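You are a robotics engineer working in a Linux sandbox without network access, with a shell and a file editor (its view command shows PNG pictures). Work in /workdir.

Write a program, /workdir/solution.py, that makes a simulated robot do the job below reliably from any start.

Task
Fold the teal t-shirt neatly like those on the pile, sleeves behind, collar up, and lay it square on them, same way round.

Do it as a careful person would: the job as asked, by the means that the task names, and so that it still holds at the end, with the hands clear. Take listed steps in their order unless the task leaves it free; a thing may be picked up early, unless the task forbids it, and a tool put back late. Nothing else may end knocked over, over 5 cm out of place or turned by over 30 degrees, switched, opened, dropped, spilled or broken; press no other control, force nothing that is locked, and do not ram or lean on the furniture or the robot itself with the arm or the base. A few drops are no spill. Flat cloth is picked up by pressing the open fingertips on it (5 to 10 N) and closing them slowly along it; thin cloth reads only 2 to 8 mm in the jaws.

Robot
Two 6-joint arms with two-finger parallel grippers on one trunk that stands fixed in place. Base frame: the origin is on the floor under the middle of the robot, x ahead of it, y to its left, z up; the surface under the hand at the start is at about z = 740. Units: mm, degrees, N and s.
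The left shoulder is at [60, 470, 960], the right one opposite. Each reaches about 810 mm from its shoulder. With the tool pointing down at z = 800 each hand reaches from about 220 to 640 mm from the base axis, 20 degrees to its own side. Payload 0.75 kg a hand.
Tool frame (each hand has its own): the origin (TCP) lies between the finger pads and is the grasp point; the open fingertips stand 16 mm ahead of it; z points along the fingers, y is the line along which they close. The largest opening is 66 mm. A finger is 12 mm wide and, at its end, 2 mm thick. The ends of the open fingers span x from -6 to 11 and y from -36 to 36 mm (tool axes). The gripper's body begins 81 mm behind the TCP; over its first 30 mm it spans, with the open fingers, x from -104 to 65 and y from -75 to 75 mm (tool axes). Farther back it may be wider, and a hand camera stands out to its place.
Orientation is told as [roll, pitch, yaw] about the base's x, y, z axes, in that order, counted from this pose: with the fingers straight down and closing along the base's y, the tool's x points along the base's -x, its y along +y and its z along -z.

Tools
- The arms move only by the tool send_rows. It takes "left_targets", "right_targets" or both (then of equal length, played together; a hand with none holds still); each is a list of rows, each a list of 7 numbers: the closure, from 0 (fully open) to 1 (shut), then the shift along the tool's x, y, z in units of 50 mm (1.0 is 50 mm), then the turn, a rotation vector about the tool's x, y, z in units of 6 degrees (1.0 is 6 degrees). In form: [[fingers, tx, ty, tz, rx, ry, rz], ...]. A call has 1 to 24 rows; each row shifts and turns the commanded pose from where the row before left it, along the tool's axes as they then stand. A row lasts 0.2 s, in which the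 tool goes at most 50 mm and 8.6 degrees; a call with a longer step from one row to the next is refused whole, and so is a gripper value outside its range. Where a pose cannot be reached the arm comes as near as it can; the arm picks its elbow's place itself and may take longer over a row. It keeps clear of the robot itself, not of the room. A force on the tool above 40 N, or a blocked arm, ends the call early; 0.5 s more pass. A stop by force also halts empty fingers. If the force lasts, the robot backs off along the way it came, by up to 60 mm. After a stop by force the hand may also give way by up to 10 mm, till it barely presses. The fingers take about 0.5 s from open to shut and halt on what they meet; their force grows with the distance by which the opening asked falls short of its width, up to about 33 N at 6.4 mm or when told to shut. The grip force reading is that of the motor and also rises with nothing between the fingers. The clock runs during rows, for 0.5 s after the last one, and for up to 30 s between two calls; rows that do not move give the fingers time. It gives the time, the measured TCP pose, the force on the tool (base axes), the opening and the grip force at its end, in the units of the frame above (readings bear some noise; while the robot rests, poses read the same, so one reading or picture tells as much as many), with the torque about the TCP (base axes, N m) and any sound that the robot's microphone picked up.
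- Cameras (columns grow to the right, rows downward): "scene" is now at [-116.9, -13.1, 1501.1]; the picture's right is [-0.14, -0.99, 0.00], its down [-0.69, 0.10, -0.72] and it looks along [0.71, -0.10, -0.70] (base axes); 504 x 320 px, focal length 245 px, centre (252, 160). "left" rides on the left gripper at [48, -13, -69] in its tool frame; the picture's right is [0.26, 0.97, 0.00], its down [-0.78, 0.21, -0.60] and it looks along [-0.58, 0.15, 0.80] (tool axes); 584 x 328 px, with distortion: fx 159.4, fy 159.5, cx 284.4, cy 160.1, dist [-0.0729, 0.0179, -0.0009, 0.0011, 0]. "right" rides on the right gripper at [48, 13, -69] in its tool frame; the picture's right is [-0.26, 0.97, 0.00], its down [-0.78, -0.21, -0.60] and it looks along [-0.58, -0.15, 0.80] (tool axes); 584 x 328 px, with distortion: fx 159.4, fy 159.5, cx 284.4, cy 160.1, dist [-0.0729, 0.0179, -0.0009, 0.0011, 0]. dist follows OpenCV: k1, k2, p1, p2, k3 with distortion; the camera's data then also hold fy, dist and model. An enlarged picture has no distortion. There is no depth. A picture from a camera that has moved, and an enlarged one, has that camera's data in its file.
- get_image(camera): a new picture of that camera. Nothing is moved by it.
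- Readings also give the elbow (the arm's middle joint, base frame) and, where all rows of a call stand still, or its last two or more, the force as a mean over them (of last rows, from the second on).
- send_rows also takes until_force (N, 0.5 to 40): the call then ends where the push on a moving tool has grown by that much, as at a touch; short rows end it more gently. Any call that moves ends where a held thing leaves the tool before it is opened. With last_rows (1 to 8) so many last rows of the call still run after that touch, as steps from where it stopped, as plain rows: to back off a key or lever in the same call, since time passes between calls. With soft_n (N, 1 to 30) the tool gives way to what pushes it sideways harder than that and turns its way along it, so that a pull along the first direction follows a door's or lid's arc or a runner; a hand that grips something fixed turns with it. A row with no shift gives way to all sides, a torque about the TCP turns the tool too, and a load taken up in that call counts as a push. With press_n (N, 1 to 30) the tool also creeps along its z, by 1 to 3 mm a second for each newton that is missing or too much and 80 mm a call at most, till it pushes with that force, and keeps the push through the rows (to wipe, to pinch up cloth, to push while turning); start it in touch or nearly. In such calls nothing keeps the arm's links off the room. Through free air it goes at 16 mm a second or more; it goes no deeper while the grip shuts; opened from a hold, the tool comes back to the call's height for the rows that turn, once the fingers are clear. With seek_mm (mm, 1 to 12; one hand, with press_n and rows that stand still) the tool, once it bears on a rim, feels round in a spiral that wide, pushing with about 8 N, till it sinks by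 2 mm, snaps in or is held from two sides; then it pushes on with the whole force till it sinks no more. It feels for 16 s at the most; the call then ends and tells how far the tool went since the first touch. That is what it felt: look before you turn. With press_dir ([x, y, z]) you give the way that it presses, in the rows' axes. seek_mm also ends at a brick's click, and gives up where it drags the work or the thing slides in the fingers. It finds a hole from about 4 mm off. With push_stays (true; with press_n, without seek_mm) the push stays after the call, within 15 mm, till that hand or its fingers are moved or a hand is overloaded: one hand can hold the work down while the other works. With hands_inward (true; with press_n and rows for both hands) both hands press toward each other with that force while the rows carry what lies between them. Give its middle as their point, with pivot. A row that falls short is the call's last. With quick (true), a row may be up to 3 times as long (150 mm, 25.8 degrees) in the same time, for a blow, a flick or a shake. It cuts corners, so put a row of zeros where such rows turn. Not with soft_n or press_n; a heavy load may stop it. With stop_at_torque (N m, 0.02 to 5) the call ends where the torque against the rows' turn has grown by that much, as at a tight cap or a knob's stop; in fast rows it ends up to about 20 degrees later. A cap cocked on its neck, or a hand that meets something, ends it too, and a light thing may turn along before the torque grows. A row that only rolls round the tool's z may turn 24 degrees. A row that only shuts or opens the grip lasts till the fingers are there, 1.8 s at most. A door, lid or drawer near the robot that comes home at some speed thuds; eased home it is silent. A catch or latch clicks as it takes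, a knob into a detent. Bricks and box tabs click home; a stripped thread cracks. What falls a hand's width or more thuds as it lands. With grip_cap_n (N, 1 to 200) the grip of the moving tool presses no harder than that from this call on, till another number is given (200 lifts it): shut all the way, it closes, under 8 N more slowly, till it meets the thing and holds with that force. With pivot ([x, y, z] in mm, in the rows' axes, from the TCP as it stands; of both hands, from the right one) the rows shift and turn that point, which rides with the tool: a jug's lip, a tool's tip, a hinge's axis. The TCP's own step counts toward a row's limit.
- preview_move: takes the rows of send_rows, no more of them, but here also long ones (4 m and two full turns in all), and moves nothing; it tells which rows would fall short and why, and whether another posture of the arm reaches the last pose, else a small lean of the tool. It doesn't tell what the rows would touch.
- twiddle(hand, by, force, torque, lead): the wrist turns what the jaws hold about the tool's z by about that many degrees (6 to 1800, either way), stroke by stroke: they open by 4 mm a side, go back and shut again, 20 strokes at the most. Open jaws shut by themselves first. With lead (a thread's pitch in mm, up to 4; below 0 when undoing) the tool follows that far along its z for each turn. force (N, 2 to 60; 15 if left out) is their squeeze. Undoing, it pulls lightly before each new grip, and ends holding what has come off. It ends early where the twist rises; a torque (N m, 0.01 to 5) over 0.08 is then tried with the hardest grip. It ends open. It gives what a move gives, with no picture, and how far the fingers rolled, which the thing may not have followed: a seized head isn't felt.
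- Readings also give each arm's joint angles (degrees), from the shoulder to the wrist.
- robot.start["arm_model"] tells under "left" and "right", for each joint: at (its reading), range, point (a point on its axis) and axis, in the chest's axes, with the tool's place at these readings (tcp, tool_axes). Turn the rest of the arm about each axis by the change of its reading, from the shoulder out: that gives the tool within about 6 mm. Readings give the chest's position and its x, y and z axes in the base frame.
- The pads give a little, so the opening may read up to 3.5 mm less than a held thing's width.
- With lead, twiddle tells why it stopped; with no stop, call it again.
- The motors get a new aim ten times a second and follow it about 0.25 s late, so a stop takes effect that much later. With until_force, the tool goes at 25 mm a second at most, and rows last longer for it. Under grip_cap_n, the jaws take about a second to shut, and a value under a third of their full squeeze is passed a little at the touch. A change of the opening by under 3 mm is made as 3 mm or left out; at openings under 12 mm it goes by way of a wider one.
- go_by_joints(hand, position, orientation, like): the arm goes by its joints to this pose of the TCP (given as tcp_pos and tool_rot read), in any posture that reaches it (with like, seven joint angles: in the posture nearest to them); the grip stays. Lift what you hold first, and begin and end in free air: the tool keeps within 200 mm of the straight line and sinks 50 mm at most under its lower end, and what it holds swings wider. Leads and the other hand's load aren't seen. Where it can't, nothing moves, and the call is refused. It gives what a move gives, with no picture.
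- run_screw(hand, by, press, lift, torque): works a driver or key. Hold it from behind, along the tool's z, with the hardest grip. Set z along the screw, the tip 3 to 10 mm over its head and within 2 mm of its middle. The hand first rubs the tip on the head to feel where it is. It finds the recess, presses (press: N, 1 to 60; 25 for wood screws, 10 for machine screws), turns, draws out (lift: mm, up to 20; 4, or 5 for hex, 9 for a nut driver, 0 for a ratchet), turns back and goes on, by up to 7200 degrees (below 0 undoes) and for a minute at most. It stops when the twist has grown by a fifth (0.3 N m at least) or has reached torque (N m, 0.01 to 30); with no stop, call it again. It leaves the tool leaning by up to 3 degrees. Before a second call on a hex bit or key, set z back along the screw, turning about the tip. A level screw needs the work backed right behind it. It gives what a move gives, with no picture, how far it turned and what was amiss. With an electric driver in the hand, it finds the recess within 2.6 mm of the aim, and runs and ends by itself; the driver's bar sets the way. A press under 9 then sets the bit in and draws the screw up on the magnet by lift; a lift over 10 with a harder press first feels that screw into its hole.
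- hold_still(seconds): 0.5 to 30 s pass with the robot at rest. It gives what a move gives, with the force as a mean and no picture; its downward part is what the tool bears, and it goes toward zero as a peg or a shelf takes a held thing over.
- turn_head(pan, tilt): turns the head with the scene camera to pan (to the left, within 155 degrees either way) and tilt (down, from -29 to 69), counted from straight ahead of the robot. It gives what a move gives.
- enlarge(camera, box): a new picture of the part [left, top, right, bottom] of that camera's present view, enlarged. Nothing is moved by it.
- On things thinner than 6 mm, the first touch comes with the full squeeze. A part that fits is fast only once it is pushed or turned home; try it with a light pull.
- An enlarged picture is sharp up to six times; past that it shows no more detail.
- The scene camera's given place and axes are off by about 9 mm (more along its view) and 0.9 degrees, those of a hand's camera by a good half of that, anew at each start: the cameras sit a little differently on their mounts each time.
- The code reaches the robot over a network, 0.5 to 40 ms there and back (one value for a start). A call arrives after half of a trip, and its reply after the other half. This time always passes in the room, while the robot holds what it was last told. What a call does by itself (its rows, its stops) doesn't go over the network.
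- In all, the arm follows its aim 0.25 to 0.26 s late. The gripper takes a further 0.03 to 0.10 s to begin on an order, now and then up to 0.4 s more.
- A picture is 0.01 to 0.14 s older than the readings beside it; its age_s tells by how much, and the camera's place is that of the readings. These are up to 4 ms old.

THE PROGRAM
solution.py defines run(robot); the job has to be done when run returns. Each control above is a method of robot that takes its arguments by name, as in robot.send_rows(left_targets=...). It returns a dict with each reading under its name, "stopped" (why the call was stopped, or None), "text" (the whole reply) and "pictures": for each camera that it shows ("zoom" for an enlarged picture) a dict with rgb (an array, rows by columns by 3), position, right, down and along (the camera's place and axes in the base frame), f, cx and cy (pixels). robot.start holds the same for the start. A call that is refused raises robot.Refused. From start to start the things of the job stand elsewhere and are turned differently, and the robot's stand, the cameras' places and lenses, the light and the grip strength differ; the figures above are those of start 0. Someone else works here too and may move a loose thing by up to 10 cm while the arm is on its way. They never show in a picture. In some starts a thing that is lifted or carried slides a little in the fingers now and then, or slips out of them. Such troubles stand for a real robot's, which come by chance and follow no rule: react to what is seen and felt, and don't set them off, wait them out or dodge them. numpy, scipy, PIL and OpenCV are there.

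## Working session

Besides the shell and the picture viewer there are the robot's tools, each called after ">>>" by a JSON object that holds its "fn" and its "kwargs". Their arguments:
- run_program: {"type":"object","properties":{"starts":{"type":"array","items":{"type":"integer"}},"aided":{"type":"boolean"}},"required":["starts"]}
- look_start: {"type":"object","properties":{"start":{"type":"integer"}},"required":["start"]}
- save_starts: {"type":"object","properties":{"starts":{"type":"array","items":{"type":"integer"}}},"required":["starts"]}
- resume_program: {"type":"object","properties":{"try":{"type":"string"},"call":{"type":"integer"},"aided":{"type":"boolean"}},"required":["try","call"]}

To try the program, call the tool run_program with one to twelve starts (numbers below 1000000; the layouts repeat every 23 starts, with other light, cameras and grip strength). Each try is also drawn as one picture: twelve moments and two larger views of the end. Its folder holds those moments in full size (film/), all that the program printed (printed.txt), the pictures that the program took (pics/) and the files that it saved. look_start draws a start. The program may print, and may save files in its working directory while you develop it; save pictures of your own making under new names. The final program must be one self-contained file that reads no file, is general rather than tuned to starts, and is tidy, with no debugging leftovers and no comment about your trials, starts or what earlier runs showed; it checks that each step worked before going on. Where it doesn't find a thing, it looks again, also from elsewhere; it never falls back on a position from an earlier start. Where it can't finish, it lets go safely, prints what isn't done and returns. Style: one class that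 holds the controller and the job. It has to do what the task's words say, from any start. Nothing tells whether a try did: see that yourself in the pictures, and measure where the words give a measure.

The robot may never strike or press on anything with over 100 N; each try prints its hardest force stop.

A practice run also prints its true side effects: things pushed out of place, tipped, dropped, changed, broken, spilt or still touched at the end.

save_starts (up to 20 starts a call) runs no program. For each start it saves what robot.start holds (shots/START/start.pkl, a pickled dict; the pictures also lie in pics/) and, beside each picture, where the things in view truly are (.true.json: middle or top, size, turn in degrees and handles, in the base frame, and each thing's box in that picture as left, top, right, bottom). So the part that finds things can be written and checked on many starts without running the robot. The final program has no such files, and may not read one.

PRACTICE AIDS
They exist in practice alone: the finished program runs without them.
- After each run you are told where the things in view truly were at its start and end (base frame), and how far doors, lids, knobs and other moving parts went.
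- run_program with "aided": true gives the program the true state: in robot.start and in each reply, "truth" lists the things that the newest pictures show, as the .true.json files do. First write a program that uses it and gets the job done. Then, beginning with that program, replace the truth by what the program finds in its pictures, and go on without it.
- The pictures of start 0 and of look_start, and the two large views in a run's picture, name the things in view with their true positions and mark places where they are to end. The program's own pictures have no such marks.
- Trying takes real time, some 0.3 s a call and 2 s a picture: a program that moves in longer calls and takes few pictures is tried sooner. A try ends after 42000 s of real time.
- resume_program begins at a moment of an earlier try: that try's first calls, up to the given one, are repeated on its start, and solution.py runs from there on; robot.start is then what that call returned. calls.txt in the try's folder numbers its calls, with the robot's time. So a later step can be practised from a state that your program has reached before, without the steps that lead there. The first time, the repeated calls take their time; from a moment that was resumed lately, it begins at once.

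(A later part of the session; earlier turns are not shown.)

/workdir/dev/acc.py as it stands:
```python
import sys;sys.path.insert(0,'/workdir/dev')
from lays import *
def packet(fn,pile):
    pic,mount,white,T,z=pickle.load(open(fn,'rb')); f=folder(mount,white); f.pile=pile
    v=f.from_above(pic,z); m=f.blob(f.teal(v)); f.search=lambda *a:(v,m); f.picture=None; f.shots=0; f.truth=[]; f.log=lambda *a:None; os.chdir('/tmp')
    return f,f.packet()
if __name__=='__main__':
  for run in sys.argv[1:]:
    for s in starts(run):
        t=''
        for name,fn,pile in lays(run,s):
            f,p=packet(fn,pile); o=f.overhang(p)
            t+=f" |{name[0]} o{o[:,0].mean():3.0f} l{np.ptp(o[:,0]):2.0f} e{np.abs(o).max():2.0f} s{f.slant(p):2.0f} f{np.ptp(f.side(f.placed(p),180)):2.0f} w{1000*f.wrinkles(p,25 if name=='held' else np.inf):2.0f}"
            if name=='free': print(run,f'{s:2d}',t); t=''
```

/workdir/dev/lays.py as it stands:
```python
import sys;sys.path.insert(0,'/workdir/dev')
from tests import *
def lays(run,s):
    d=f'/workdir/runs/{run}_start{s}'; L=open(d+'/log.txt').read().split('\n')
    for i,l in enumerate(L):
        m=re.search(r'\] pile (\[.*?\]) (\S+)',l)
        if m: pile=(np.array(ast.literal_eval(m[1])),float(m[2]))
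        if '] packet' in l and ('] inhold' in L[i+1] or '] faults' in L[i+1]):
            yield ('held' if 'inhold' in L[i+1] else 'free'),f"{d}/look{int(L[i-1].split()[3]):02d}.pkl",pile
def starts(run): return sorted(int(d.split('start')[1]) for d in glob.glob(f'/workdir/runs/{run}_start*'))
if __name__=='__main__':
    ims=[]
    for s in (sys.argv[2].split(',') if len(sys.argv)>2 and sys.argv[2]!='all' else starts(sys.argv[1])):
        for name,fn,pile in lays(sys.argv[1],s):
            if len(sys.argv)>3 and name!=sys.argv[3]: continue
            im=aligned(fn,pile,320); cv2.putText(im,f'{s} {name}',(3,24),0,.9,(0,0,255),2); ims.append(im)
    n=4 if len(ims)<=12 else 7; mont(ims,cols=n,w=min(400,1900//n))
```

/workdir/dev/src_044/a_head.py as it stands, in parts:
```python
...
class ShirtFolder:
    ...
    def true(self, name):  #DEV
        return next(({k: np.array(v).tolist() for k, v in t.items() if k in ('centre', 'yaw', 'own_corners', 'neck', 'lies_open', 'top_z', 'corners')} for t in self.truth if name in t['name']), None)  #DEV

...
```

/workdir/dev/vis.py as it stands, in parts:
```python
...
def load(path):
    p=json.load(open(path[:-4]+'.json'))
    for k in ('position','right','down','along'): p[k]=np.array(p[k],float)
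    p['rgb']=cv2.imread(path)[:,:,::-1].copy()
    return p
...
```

```bash
cd /workdir && ls runs/044_start112 runs/044_start112/film; cat runs/044_start112/log.txt | sed -n '1,400p' | awk '{print substr($0,1,230)}' | grep -n -E 'push|pile|packet|near|pressed' | tail -90
```

```text
runs/044_start112:
calls.txt
film
film.png
log.txt
look01.pkl
look02.pkl
look03.pkl
look04.pkl
look05.pkl
look06.pkl
look07.pkl
look08.pkl
look09.pkl
look10.pkl
look11.pkl
look12.pkl
look13.pkl
look14.pkl
pics
printed.txt
solution.py

runs/044_start112/film:
00_0s.png
01_16s.png
02_36s.png
03_53s.png
04_82s.png
05_108s.png
06_138s.png
07_161s.png
08_195s.png
09_228s.png
10_284s.png
11_295s.png
3:[16s 19r] pile [526.6, -339.7] -18.7 [221.7, 177.0] None None
7:[16s 22r] pile [526.6, -339.6] -18.8 [221.6, 177.1] None None
10:[22s 48r] near | l [493, 196, 746] err [-1, 5, -3] F [0, 0, 2] w 46.4 g 0 | r [542, 15, 746] err [-1, -8, -8] F [-5, -4, 5] w 46.0 g 0
11:[24s 74r] pressed | l [494, 195, 746] err [1, 4, 2] F [-4, 4, 11] w 45.6 g 0 | r [545, 18, 746] err [-1, -10, 2] F [-4, -5, 7] w 46.0 g 0
23:[53s 446r] pile [526.6, -339.7] -18.7 [221.7, 177.0] None None
26:[59s 453r] near | l [336, 249, 745] err [-1, 4, -2] F [0, 1, 1] w 46.4 g 0 | r [314, -40, 743] err [-6, -3, -4] F [-1, -2, 3] w 45.6 g 0
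27:[61s 484r] pressed | l [336, 248, 741] err [-1, 3, 2] F [0, 1, 9] w 46.0 g 0 | r [315, -38, 743] err [-5, -1, 2] F [-3, -2, 10] w 45.2 g 0
40:[87s 671r] near | l [480, 193, 743] err [-5, 3, -4] F [-4, 2, 4] w 45.6 g 0 | r [477, -90, 743] err [-1, -7, -4] F [-4, -5, 6] w 46.0 g 0
41:[88s 688r] pressed | l [481, 192, 742] err [-3, 2, 2] F [-4, 3, 9] w 45.6 g 0 | r [479, -88, 743] err [1, -6, 2] F [-4, -4, 9] w 46.0 g 0
53:[111s 886r] pile [526.6, -339.0] -19.4 [220.9, 177.6] None None
54:[111s 886r] push [619.0, -409.5] [479.2, -349.4] 159.2 139.6 [409.1, -244.4] -40.4
55:[116s 889r] near | l [301, 639, 1028] err [1, -1, -6] F [1, 1, 1] w 28.4 g 0 | r [655, -424, 741] err [-9, -3, -7] F [-13, -1, 9] w 66.0 g 0
56:[117s 890r] pressed | l [301, 639, 1028] err [1, -1, -6] F [1, 0, 0] w 28.4 g 0 | r [655, -424, 741] err [-9, -2, 2] F [-9, -1, 6] w 66.0 g 0
57:[118s 892r] pushing | l [301, 639, 1028] err [1, -1, -6] F [2, 1, 1] w 28.4 g 0 | r [620, -414, 741] err [-3, -8, 0] F [4, 1, -1] w 66.0 g 0
58:[120s 895r] pushing | l [301, 639, 1028] err [1, -1, -6] F [1, 1, 0] w 28.4 g 0 | r [573, -386, 745] err [-3, 1, 4] F [-1, 0, 1] w 66.0 g 0
59:[122s 897r] pushing | l [300, 639, 1028] err [0, -1, -6] F [1, 2, 1] w 28.4 g 0 | r [530, -384, 740] err [-5, -5, -4] F [5, 1, 4] w 66.0 g 0
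60:[123s 901r] pushing | l [301, 639, 1027] err [1, -1, -7] F [2, 1, 0] w 28.4 g 0 | r [494, -358, 739] err [-6, -5, -1] F [4, -1, 2] w 66.0 g 0
61:[124s 903r] pushing | l [300, 639, 1027] err [0, -1, -7] F [1, 1, 0] w 28.4 g 0 | r [476, -346, 739] err [-5, -5, 0] F [3, 0, 3] w 66.0 g 0
62:[125s 904r] pushing | l [300, 639, 1027] err [0, -1, -7] F [1, 1, 0] w 28.4 g 0 | r [476, -346, 739] err [-5, -5, 0] F [3, -2, 3] w 66.0 g 0
63:[125s 904r] pushed | l [300, 639, 1027] err [0, -1, -7] F [1, 1, 0] w 28.4 g 0 | r [476, -346, 739] err [-5, -5, 0] F [3, -2, 3] w 66.0 g 0
64:[129s 909r] pile [390.6, -248.3] -25.5 [219.0, 179.0] None None
65:[129s 909r] push [381.6, -344.5] [426.3, -273.5] 66.1 78.1 [417.2, -167.8] -11.9
66:[134s 912r] near | l [300, 639, 1028] err [0, -1, -6] F [0, 1, 1] w 28.4 g 0 | r [365, -380, 749] err [-2, -1, -2] F [-1, -1, 2] w 66.0 g 0
67:[136s 913r] pressed | l [300, 639, 1028] err [0, -1, -6] F [1, 1, 0] w 28.4 g 0 | r [365, -379, 741] err [-3, -2, 2] F [-3, -5, 9] w 66.0 g 1
68:[138s 916r] pushing | l [300, 639, 1028] err [0, -1, -6] F [1, 1, 0] w 28.4 g 0 | r [391, -329, 743] err [-6, -5, 1] F [-1, -2, 1] w 66.0 g 0
69:[140s 919r] pushing | l [300, 639, 1028] err [0, -1, -6] F [0, 0, 0] w 28.4 g 0 | r [417, -289, 746] err [-6, -5, 3] F [-3, -2, 1] w 66.0 g 0
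70:[141s 921r] pushing | l [300, 639, 1028] err [0, -1, -6] F [0, 1, 0] w 28.4 g 0 | r [427, -269, 742] err [-6, -6, -2] F [-3, -1, 1] w 66.0 g 0
71:[142s 923r] pushing | l [300, 639, 1028] err [0, -1, -6] F [0, 0, 0] w 28.4 g 0 | r [427, -269, 742] err [-6, -6, 0] F [-2, -2, 2] w 66.0 g 0
72:[142s 923r] pushed | l [300, 639, 1028] err [0, -1, -6] F [0, 0, 0] w 28.4 g 0 | r [427, -269, 742] err [-6, -6, 0] F [-2, -2, 2] w 66.0 g 0
73:[146s 928r] pile [412.6, -171.6] -4.7 [221.4, 177.1] None None
74:[146s 928r] push [401.0, -262.5] [401.5, -252.5] 85.1 84.9 [414.3, -151.7] -5.1
75:[151s 931r] near | l [299, 639, 1028] err [-1, -1, -6] F [0, 0, 0] w 28.4 g 0 | r [395, -302, 749] err [-5, -5, -3] F [-2, -1, 2] w 66.0 g 0
76:[153s 933r] pressed | l [299, 639, 1028] err [-1, -1, -6] F [0, -1, 0] w 28.4 g 0 | r [395, -301, 741] err [-5, -7, 2] F [-6, -6, 12] w 64.8 g 0
77:[155s 935r] pushing | l [299, 640, 1028] err [-1, 0, -6] F [0, 1, 0] w 28.4 g 0 | r [401, -249, 742] err [-5, -8, 1] F [-2, -2, 0] w 66.0 g 0
78:[156s 936r] pushing | l [299, 639, 1028] err [-1, -1, -6] F [1, 0, 0] w 28.4 g 0 | r [403, -247, 742] err [-4, -8, 0] F [-2, -2, 1] w 66.0 g 0
79:[156s 936r] pushed | l [299, 639, 1028] err [-1, -1, -6] F [1, 0, 0] w 28.4 g 0 | r [403, -247, 742] err [-4, -8, 0] F [-2, -2, 1] w 66.0 g 0
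80:[161s 942r] pile [415.2, -153.6] 0.6 [218.7, 177.7] None None
84:[161s 945r] pile [415.2, -153.6] 0.6 [218.7, 177.7] None None
86:[167s 962r] near | l [498, 172, 746] err [1, 4, -5] F [0, 0, 3] w 62.4 g 0 | r [479, 17, 746] err [0, -7, -7] F [-4, -4, 6] w 62.0 g 0
87:[168s 980r] pressed | l [499, 171, 745] err [2, 4, 2] F [-4, 2, 10] w 62.0 g 0 | r [481, 20, 746] err [2, -7, 2] F [-5, -4, 9] w 62.0 g 0
93:[178s 1172r] pile [415.2, -153.6] 0.6 [218.7, 177.7] None None
101:[195s 1457r] packet [427.0, -148.5] 0.0 None None
110:[207s 1660r] packet [415.6, -155.0] 5.2 None None
114:[216s 1705r] packet [418.9, -152.8] 1.1 None None
116:[216s 1705r] push [384.9, -62.8] [421.1, -267.1] 271.4 287.4 [479.7, -355.1] 17.4
117:[221s 1710r] near | l [299, 638, 1025] err [-1, -2, -9] F [1, 0, -1] w 28.0 g 0 | r [385, -27, 744] err [-3, -9, -6] F [-8, -11, 10] w 64.4 g 0
118:[222s 1711r] pressed | l [299, 638, 1025] err [-1, -2, -9] F [1, 0, -1] w 28.0 g 0 | r [386, -25, 744] err [-1, -7, 2] F [-5, -8, 4] w 65.2 g 0
119:[224s 1719r] pushing | l [299, 638, 1026] err [-1, -2, -8] F [0, 0, -1] w 28.0 g 0 | r [379, -55, 745] err [-7, 6, 1] F [2, 8, 4] w 65.6 g 0
120:[225s 1743r] pushing | l [299, 639, 1026] err [-1, -1, -8] F [0, 1, -2] w 28.0 g 0 | r [389, -114, 746] err [-6, 1, 1] F [3, 4, 3] w 65.6 g 0
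121:[227s 1761r] pushing | l [299, 639, 1026] err [-1, -1, -8] F [1, -1, 0] w 28.0 g 0 | r [394, -150, 746] err [-5, 2, 0] F [3, 4, 3] w 65.6 g 0
122:[228s 1780r] pushing | l [299, 639, 1026] err [-1, -1, -8] F [0, 0, -1] w 28.0 g 0 | r [401, -192, 746] err [-5, 2, 0] F [1, 4, 3] w 65.6 g 0
123:[230s 1797r] pushing | l [299, 639, 1026] err [-1, -1, -8] F [1, -1, -1] w 28.0 g 0 | r [410, -232, 745] err [-6, 2, 0] F [2, 3, 2] w 65.6 g 0
124:[231s 1817r] pushing | l [299, 639, 1027] err [-1, -1, -7] F [1, 1, -1] w 28.0 g 0 | r [421, -263, 745] err [-7, 10, 0] F [2, 5, 3] w 65.6 g 0
125:[232s 1827r] pushing | l [299, 639, 1027] err [-1, -1, -7] F [1, 0, 0] w 28.0 g 0 | r [421, -267, 745] err [-9, 16, 0] F [1, 7, 2] w 65.6 g 0
126:[232s 1827r] pushed | l [299, 639, 1027] err [-1, -1, -7] F [1, 0, 0] w 28.0 g 0 | r [421, -267, 745] err [-9, 16, 0] F [1, 7, 2] w 65.6 g 0
128:[237s 1840r] packet [469.1, -367.0] 22.1 None None
129:[237s 1840r] push [348.9, -372.1] [419.5, -316.2] 19.2 2.4 [542.4, -345.6] 2.4
130:[241s 1843r] near | l [299, 639, 1027] err [-1, -1, -7] F [1, 0, 0] w 28.0 g 0 | r [313, -385, 748] err [0, -2, -1] F [1, 0, 1] w 65.6 g 0
131:[243s 1845r] pressed | l [299, 639, 1027] err [-1, -1, -7] F [1, 0, 0] w 28.0 g 0 | r [312, -385, 741] err [-1, -3, 2] F [0, -2, 10] w 65.6 g 1
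132:[245s 1851r] pushing | l [299, 639, 1028] err [-1, -1, -6] F [0, 0, 0] w 28.0 g 0 | r [355, -364, 750] err [-8, -5, 9] F [-3, -3, 3] w 65.6 g 0
133:[245s 1851r] pushed | l [299, 639, 1028] err [-1, -1, -6] F [0, 0, 0] w 28.0 g 0 | r [355, -364, 750] err [-8, -5, 0] F [-3, -3, 3] w 65.6 g 0
135:[249s 1864r] packet [479.8, -364.8] 20.9 None None
136:[249s 1864r] push [359.5, -367.5] [420.1, -319.4] 18.0 3.6 [543.5, -346.2] 3.6
137:[253s 1867r] near | l [299, 639, 1028] err [-1, -1, -6] F [0, 0, 0] w 28.0 g 0 | r [320, -380, 746] err [-6, -3, -2] F [-1, -1, 1] w 65.6 g 0
138:[255s 1869r] pressed | l [299, 639, 1028] err [-1, -1, -6] F [1, -1, 0] w 28.0 g 0 | r [321, -380, 741] err [-6, -3, 2] F [-4, -2, 11] w 65.6 g 0
139:[256s 1874r] pushing | l [299, 639, 1028] err [-1, -1, -6] F [0, 0, 0] w 28.0 g 0 | r [360, -367, 752] err [-10, -4, 12] F [-4, -2, 2] w 65.6 g 0
140:[256s 1874r] pushed | l [299, 639, 1028] err [-1, -1, -6] F [0, 0, 0] w 28.0 g 0 | r [360, -367, 752] err [-10, -4, 0] F [-4, -2, 2] w 65.6 g 0
142:[260s 1881r] packet [483.5, -363.5] 20.9 None None
143:[260s 1881r] push [363.4, -366.7] [419.0, -324.8] 18.0 4.8 [543.0, -348.9] 4.8
144:[264s 1884r] near | l [299, 639, 1028] err [-1, -1, -6] F [0, 1, 0] w 28.0 g 0 | r [326, -379, 748] err [-3, -1, -1] F [0, 0, 1] w 65.6 g 0
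145:[266s 1886r] pressed | l [299, 639, 1028] err [-1, -1, -6] F [1, 0, 1] w 28.0 g 0 | r [325, -379, 741] err [-4, -1, 2] F [-3, -2, 9] w 65.6 g 0
146:[268s 1893r] pushing | l [299, 639, 1028] err [-1, -1, -6] F [1, 0, -1] w 28.0 g 0 | r [377, -358, 751] err [-9, -6, 10] F [-2, -1, 2] w 65.6 g 0
147:[268s 1893r] pushed | l [299, 639, 1028] err [-1, -1, -6] F [1, 0, -1] w 28.0 g 0 | r [377, -358, 751] err [-9, -6, 0] F [-2, -1, 2] w 65.6 g 0
149:[272s 1900r] packet [499.8, -358.4] 20.4 None None
150:[272s 1900r] push [379.8, -361.0] [420.0, -331.5] 17.5 7.9 [545.1, -348.9] 7.9
151:[276s 1903r] near | l [299, 639, 1028] err [-1, -1, -6] F [-1, 0, 0] w 28.0 g 0 | r [344, -373, 748] err [0, -2, -1] F [0, -1, 1] w 65.6 g 0
152:[278s 1905r] pressed | l [299, 639, 1028] err [-1, -1, -6] F [0, 0, 0] w 28.0 g 0 | r [343, -373, 741] err [-2, -3, 2] F [0, -2, 7] w 65.6 g 0
153:[280s 1908r] pushing | l [299, 639, 1028] err [-1, -1, -6] F [1, 1, 0] w 28.0 g 0 | r [378, -362, 752] err [-8, -5, 11] F [-3, -2, 0] w 65.6 g 0
154:[280s 1908r] pushed | l [299, 639, 1028] err [-1, -1, -6] F [1, 1, 0] w 28.0 g 0 | r [378, -362, 752] err [-8, -5, 0] F [-3, -2, 0] w 65.6 g 0
156:[284s 1914r] packet [500.6, -357.7] 20.6 None None
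157:[284s 1914r] push [380.6, -360.7] [420.7, -331.1] 17.7 8.1 [545.9, -348.1] 8.1
158:[287s 1917r] near | l [299, 639, 1029] err [-1, -1, -5] F [0, 0, 0] w 28.0 g 0 | r [344, -371, 748] err [0, -3, -1] F [0, 0, 1] w 65.6 g 0
159:[290s 1919r] pressed | l [299, 639, 1029] err [-1, -1, -5] F [0, 0, 0] w 28.0 g 0 | r [344, -371, 741] err [0, -3, 2] F [-4, -2, 10] w 65.6 g 0
160:[291s 1921r] pushing | l [299, 639, 1029] err [-1, -1, -5] F [0, -1, 1] w 28.0 g 0 | r [378, -360, 751] err [-8, -4, 10] F [-3, 0, 2] w 65.6 g 0
161:[291s 1921r] pushed | l [299, 639, 1029] err [-1, -1, -5] F [0, -1, 1] w 28.0 g 0 | r [378, -360, 751] err [-8, -4, 0] F [-3, 0, 2] w 65.6 g 0
163:[295s 1928r] packet [501.9, -357.5] 20.6 None None
```

```bash
cd /workdir && python3 dev/lays.py 044 all free
```

```text
(no output)
```

View /workdir/pics/a.png

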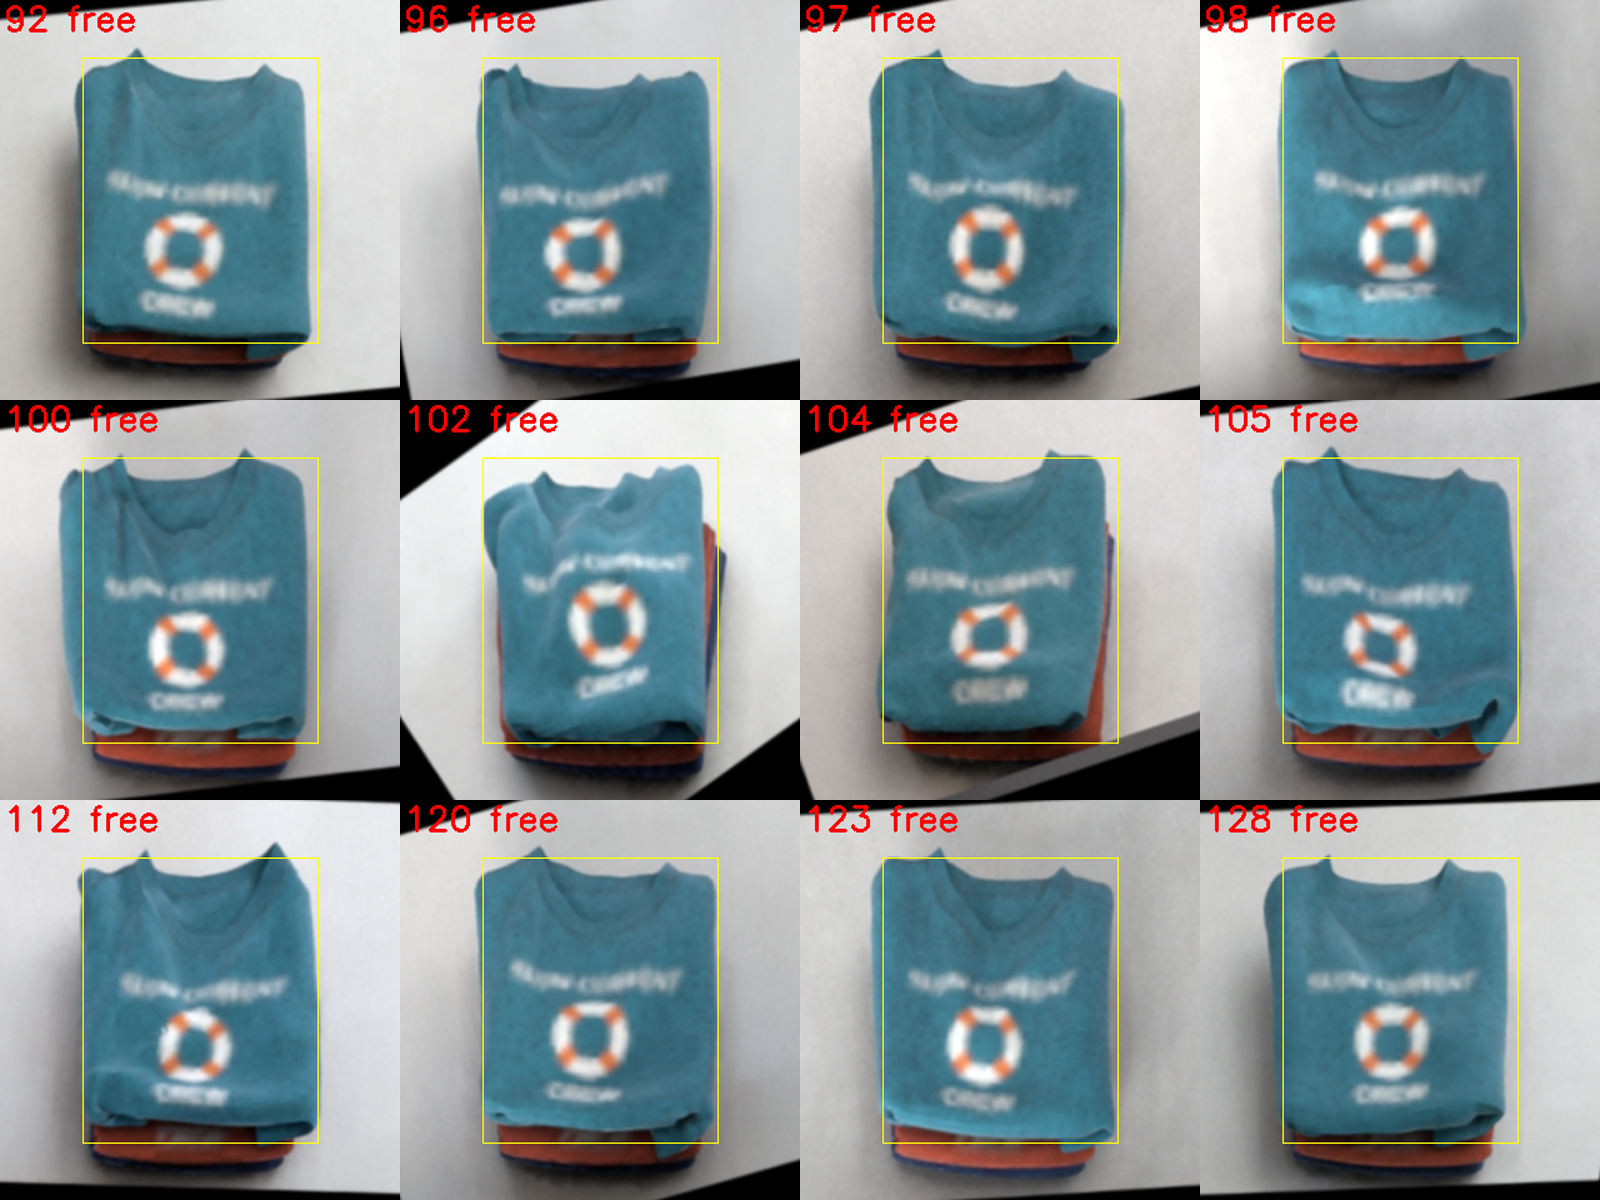

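View /workdir/runs/044_start112/film.png

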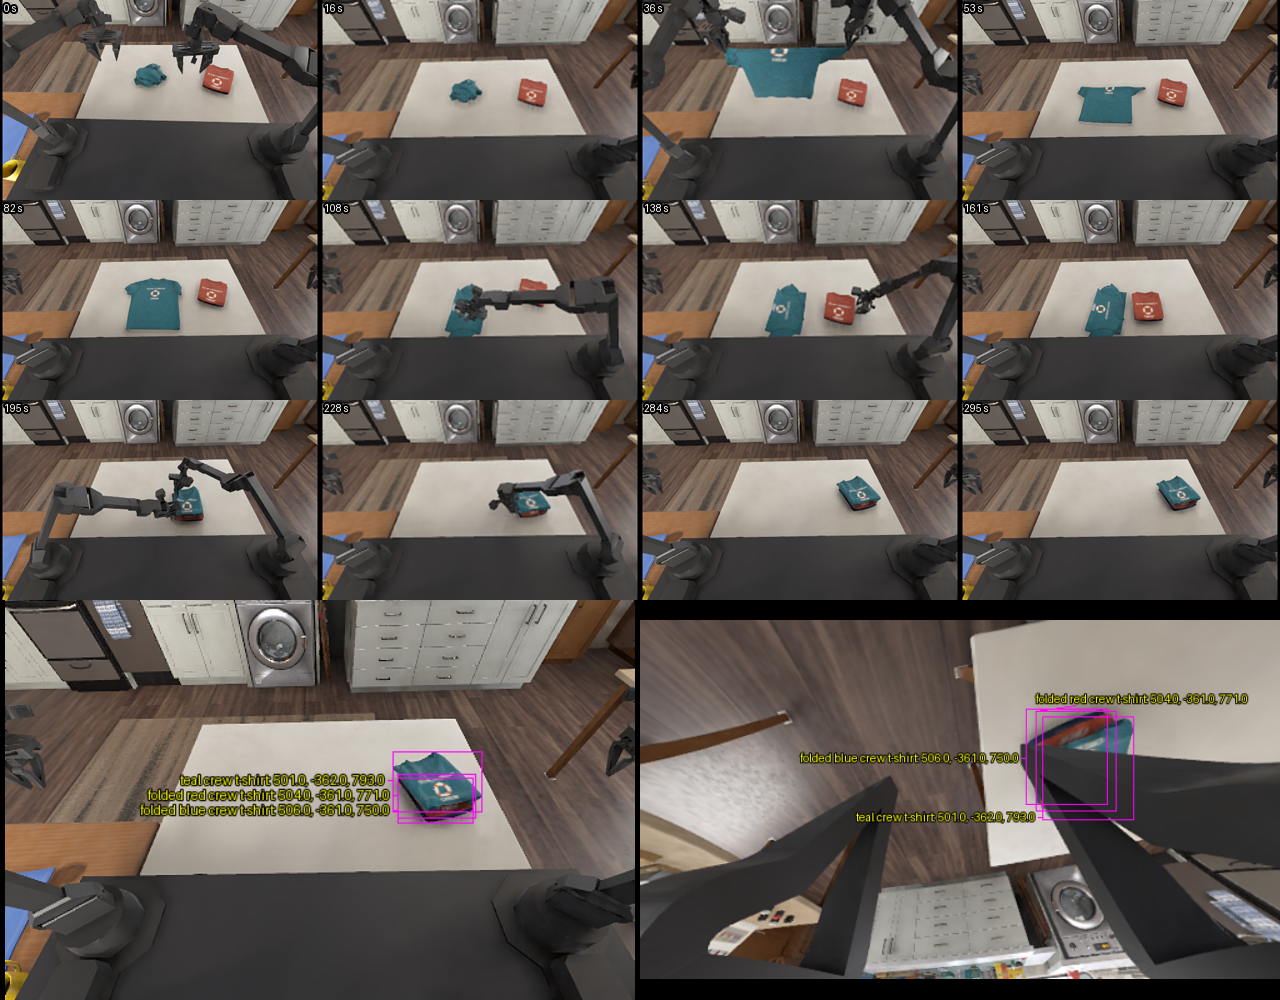

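View /workdir/runs/044_start100/film.png

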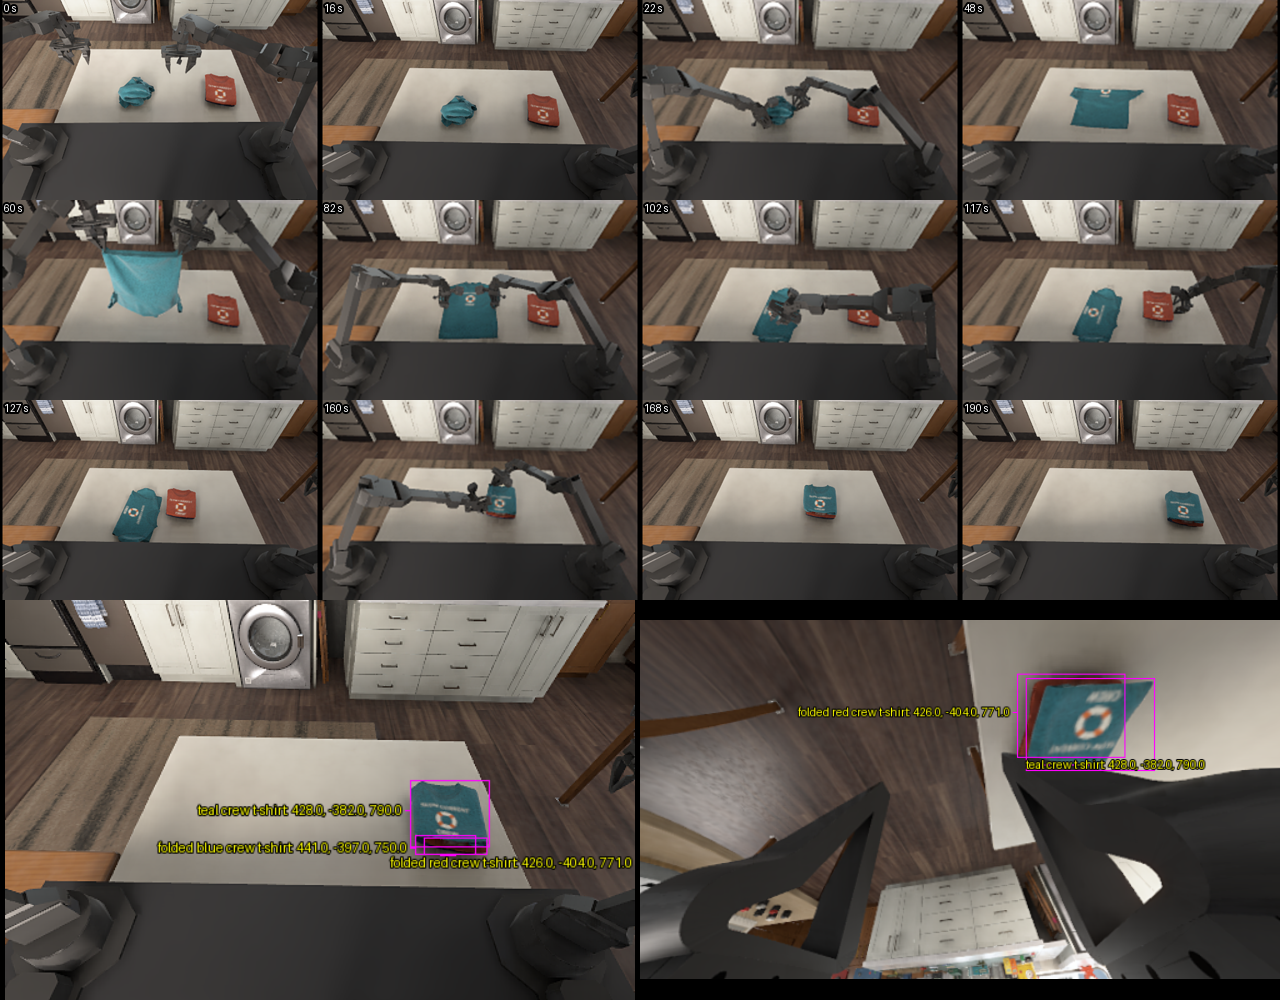

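```bash
cd /workdir && ls shots | head -40; python3 - <<'E'
import json,glob
for s in range(23):
    fs=glob.glob(f'shots/{s}/pics/*scene.true.json')
    if not fs: continue
    t=json.load(open(fs[0]))
    if isinstance(t,dict): t=t.get('things',t)
    o=[]
    for x in t:
        if 'folded' in x['name']: o.append((x['name'][7:11],[round(v) for v in x['centre']],x.get('yaw')))
    print(s,o)
E
grep -E 'push|pile|packet|inhold|fault' runs/044_start100/log.txt | cut -c1-200; cat dev/plan2.py
```

```text
0
1
10
11
12
13
14
15
16
17
18
19
2
3
4
5
6
7
8
9
0 [('red ', [342, -359, 771], -90.0), ('blue', [353, -367, 750], -92.0)]
1 [('red ', [323, -269, 771], -105.0), ('blue', [330, -280, 750], -108.0)]
2 [('red ', [332, -241, 771], -121.0), ('blue', [335, -249, 750], -124.0)]
3 [('red ', [407, -271, 771], -69.0), ('blue', [420, -273, 750], -72.0)]
4 [('red ', [453, -315, 771], -110.0), ('blue', [458, -323, 750], -113.0)]
5 [('red ', [360, -413, 771], -90.0)]
6 [('red ', [446, -388, 771], -72.0), ('blue', [459, -388, 750], -74.0)]
7 [('red ', [369, -194, 771], -104.0), ('blue', [377, -206, 750], -106.0)]
8 [('red ', [430, -385, 771], -101.0), ('blue', [438, -399, 750], -104.0)]
9 [('red ', [391, -245, 771], -83.0), ('blue', [404, -248, 750], -86.0)]
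10 [('red ', [542, -304, 771], -103.0), ('blue', [550, -317, 750], -105.0)]
11 [('red ', [431, -178, 771], -102.0), ('blue', [439, -191, 750], -104.0)]
12 [('red ', [327, -251, 771], -80.0), ('blue', [341, -251, 750], -83.0)]
13 [('red ', [450, -357, 771], -115.0)]
14 [('red ', [355, -246, 771], -119.0), ('blue', [359, -253, 750], -121.0)]
15 [('red ', [420, -285, 771], -60.0), ('blue', [432, -290, 750], -63.0)]
16 [('red ', [383, -327, 771], -63.0), ('blue', [396, -332, 750], -65.0)]
17 [('red ', [469, -318, 771], -77.0), ('blue', [483, -317, 750], -80.0)]
18 [('red ', [426, -256, 771], -82.0), ('blue', [440, -258, 750], -85.0)]
19 [('red ', [470, -212, 771], -72.0), ('blue', [483, -212, 750], -75.0)]
[16s 18r] pile [426.2, -382.7] -9.5 [221.8, 177.9] None None
[16s 21r] pile [426.2, -382.7] -9.5 [221.8, 177.9] None None
[48s 420r] pile [426.2, -382.6] -9.5 [221.8, 178.0] None None
[104s 844r] pile [426.2, -382.7] -9.5 [221.8, 177.9] None None
[104s 844r] push [411.2, -473.0] [449.8, -241.2] 80.5 80.5 [466.5, -141.0] -9.5
[113s 851r] pushing | l [301, 639, 1028] err [1, -1, -6] F [1, 1, 0] w 28.1 g 0 | r [413, -453, 741] err [-4, -3, -1] F [2, 0, 0] w 66.1 g 0
[114s 853r] pushing | l [301, 639, 1028] err [1, -1, -6] F [0, 1, 1] w 28.1 g 0 | r [418, -415, 742] err [-8, -4, 1] F [-2, -1, 1] w 66.1 g 0
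[116s 856r] pushing | l [301, 639, 1028] err [1, -1, -6] F [1, 2, 0] w 28.1 g 0 | r [428, -375, 741] err [-7, -4, -1] F [-2, 0, 1] w 66.1 g 0
[117s 858r] pushing | l [300, 639, 1028] err [0, -1, -6] F [1, 1, 0] w 28.1 g 0 | r [434, -336, 742] err [-7, -5, 1] F [-3, -1, 1] w 66.1 g 0
[118s 860r] pushing | l [300, 639, 1028] err [0, -1, -6] F [2, 1, 0] w 28.1 g 0 | r [443, -295, 741] err [-5, -5, -1] F [-1, -1, 2] w 66.1 g 0
[120s 862r] pushing | l [300, 639, 1028] err [0, -1, -6] F [1, 1, 0] w 28.1 g 0 | r [447, -258, 741] err [-6, -6, 0] F [-3, -2, 1] w 66.1 g 0
[121s 864r] pushing | l [300, 639, 1028] err [0, -1, -6] F [1, 1, -1] w 28.1 g 0 | r [452, -236, 741] err [-4, -6, 0] F [-2, -2, 3] w 66.1 g 0
[122s 865r] pushing | l [300, 639, 1028] err [0, -1, -6] F [1, 2, 0] w 28.1 g 0 | r [452, -236, 741] err [-2, -5, 0] F [0, -1, 2] w 66.1 g 0
[122s 865r] pushed | l [300, 639, 1028] err [0, -1, -6] F [1, 2, 0] w 28.1 g 0 | r [452, -236, 741] err [-2, -5, 0] F [0, -1, 2] w 66.1 g 0
[126s 870r] pile [470.6, -140.7] -5.7 [222.3, 178.5] None None
[126s 872r] pile [470.5, -140.5] -5.8 [222.2, 178.4] None None
[143s 1062r] pile [470.6, -140.7] -5.7 [222.2, 178.4] None None
[160s 1348r] packet [475.1, -137.0] -7.9 None None
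[160s 1348r] inhold [[8.7, 11.0], [4.8, -1.4]] flap 0.0 17.0 16.799999237060547 slant 0.0
[168s 1398r] packet [474.5, -128.0] -4.4 None None
[168s 1398r] faults [223.3, 196.0] edges [[10.6, 9.6], [4.0, 17.7]] fill 91.0 out 2.7 wr 19.5 print 4518 [-35.0, -1.6] []
[168s 1398r] push [488.1, -50.5] [450.6, -283.2] 264.1 259.4 [423.5, -381.4] -10.6
[176s 1495r] pushing | l [298, 637, 1028] err [-2, -3, -6] F [-2, -1, -2] w 28.1 g 0 | r [479, -58, 741] err [-10, 5, 0] F [3, 5, 2] w 66.1 g 0
[178s 1525r] pushing | l [298, 637, 1029] err [-2, -3, -5] F [-1, -2, -1] w 28.1 g 0 | r [484, -116, 744] err [-7, -1, 4] F [-2, -2, 1] w 66.1 g 0
[179s 1549r] pushing | l [298, 637, 1029] err [-2, -3, -5] F [0, -1, -1] w 28.1 g 0 | r [477, -149, 744] err [-4, 0, 1] F [-2, 1, 2] w 66.1 g 0
[181s 1572r] pushing | l [298, 637, 1029] err [-2, -3, -5] F [-1, -1, 0] w 28.1 g 0 | r [465, -179, 745] err [-7, 11, 2] F [5, 10, 5] w 66.1 g 0
[182s 1595r] pushing | l [298, 637, 1029] err [-2, -3, -5] F [-1, -1, 0] w 28.1 g 0 | r [461, -229, 746] err [-7, 11, 2] F [5, 7, 4] w 66.1 g 0
[184s 1614r] pushing | l [298, 638, 1029] err [-2, -2, -5] F [0, -1, -1] w 28.1 g 0 | r [457, -278, 746] err [-4, 1, 2] F [3, 4, 4] w 66.1 g 0
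[184s 1627r] pushing | l [299, 638, 1029] err [-1, -2, -5] F [-1, -1, 0] w 28.1 g 0 | r [451, -289, 746] err [-3, 0, 2] F [3, 3, 4] w 65.8 g 0
[185s 1637r] pushing | l [299, 638, 1029] err [-1, -2, -5] F [0, -1, -1] w 28.1 g 0 | r [451, -290, 746] err [-2, -1, 2] F [2, 3, 6] w 65.8 g 0
[185s 1637r] pushed | l [299, 638, 1029] err [-1, -2, -5] F [0, -1, -1] w 28.1 g 0 | r [451, -290, 746] err [-2, -1, 2] F [2, 3, 6] w 65.8 g 0
[190s 1651r] packet [427.4, -375.8] -8.0 None None
import sys;sys.path.insert(0,'/workdir/dev')
from acc import *
import pickle
C={}
for run in ('037','038','039','041','043'):
    for s in starts(run):
        L=open(f'/workdir/runs/{run}_start{s}/log.txt').read().split('\n'); plan=None
        for i,l in enumerate(L):
            m=re.search(r'\] pile (\[.*?\]) (\S+)',l)
            if m:
                pile=(np.array(ast.literal_eval(m[1])),float(m[2]))
                if plan: C.setdefault(s%23,[]).append((fn,home,plan,pile)); break
            if '] look' in l: fn=f"/workdir/runs/{run}_start{s}/look{int(l.split()[3]):02d}.pkl"
            m=re.search(r'\] push (\[.*?\]) (\[.*?\]) (\S+) (\S+) (\[.*?\]) (\S+)',l)
            if m: plan=(np.array(ast.literal_eval(m[5])),float(m[6])); home=pile
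            if '] hanging' in l: break
r=lambda p:f'({p[0][0]:.0f},{p[0][1]:.0f},{p[1]:.0f})'
for k in sorted(C):
    fn,home,plan,pile=C[k][-1]; pic,mount,white,T,z=pickle.load(open(fn,'rb')); f=folder(mount,white); f.pile=home; f.home=None; f.near=S.NEAREST; f.table=np.ones(S.MAP_SHAPE,bool)
    v=f.from_above(pic,z); m=f.blob(f.teal(v)); f.search=lambda *a:(v,m); f.picture=None; f.shots=0; f.truth=[]; f.log=lambda *a:None; os.chdir('/tmp'); shirt=f.look()
    rim = np.array([(along, across) for along in (-1, -.5, 0, .5, 1) for across in (-1, 1)]) * S.PILE_SIZE / 2; out=[]
    for w in (.5,1.5):
        def cost(middles, azimuths):
            rims = middles + rim[:, :1, None] * f.way(azimuths).T + rim[:, 1:, None] * f.way(azimuths + 90).T
            room = f.beyond(shirt, rims.reshape(-1, 2)).reshape(len(rim), -1).min(0)
            return (np.maximum(0, f.out_of_reach(middles, azimuths) + 20) + 2 * np.maximum(0, 20 - room) + .1 * f.displacement(middles, azimuths)+w*np.maximum(0,-12-azimuths))
        p=f.plan_push(cost,shirt,False); out.append(r(p[2])+f' {f.out_of_reach(*p[2]):.0f} h{p[1][0]:.0f}' if p else None)
    print(f'L{k:2d}',r(home),'plan',r(plan),'got',*[r(c[3]) for c in C[k]],'| new',*out)
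```

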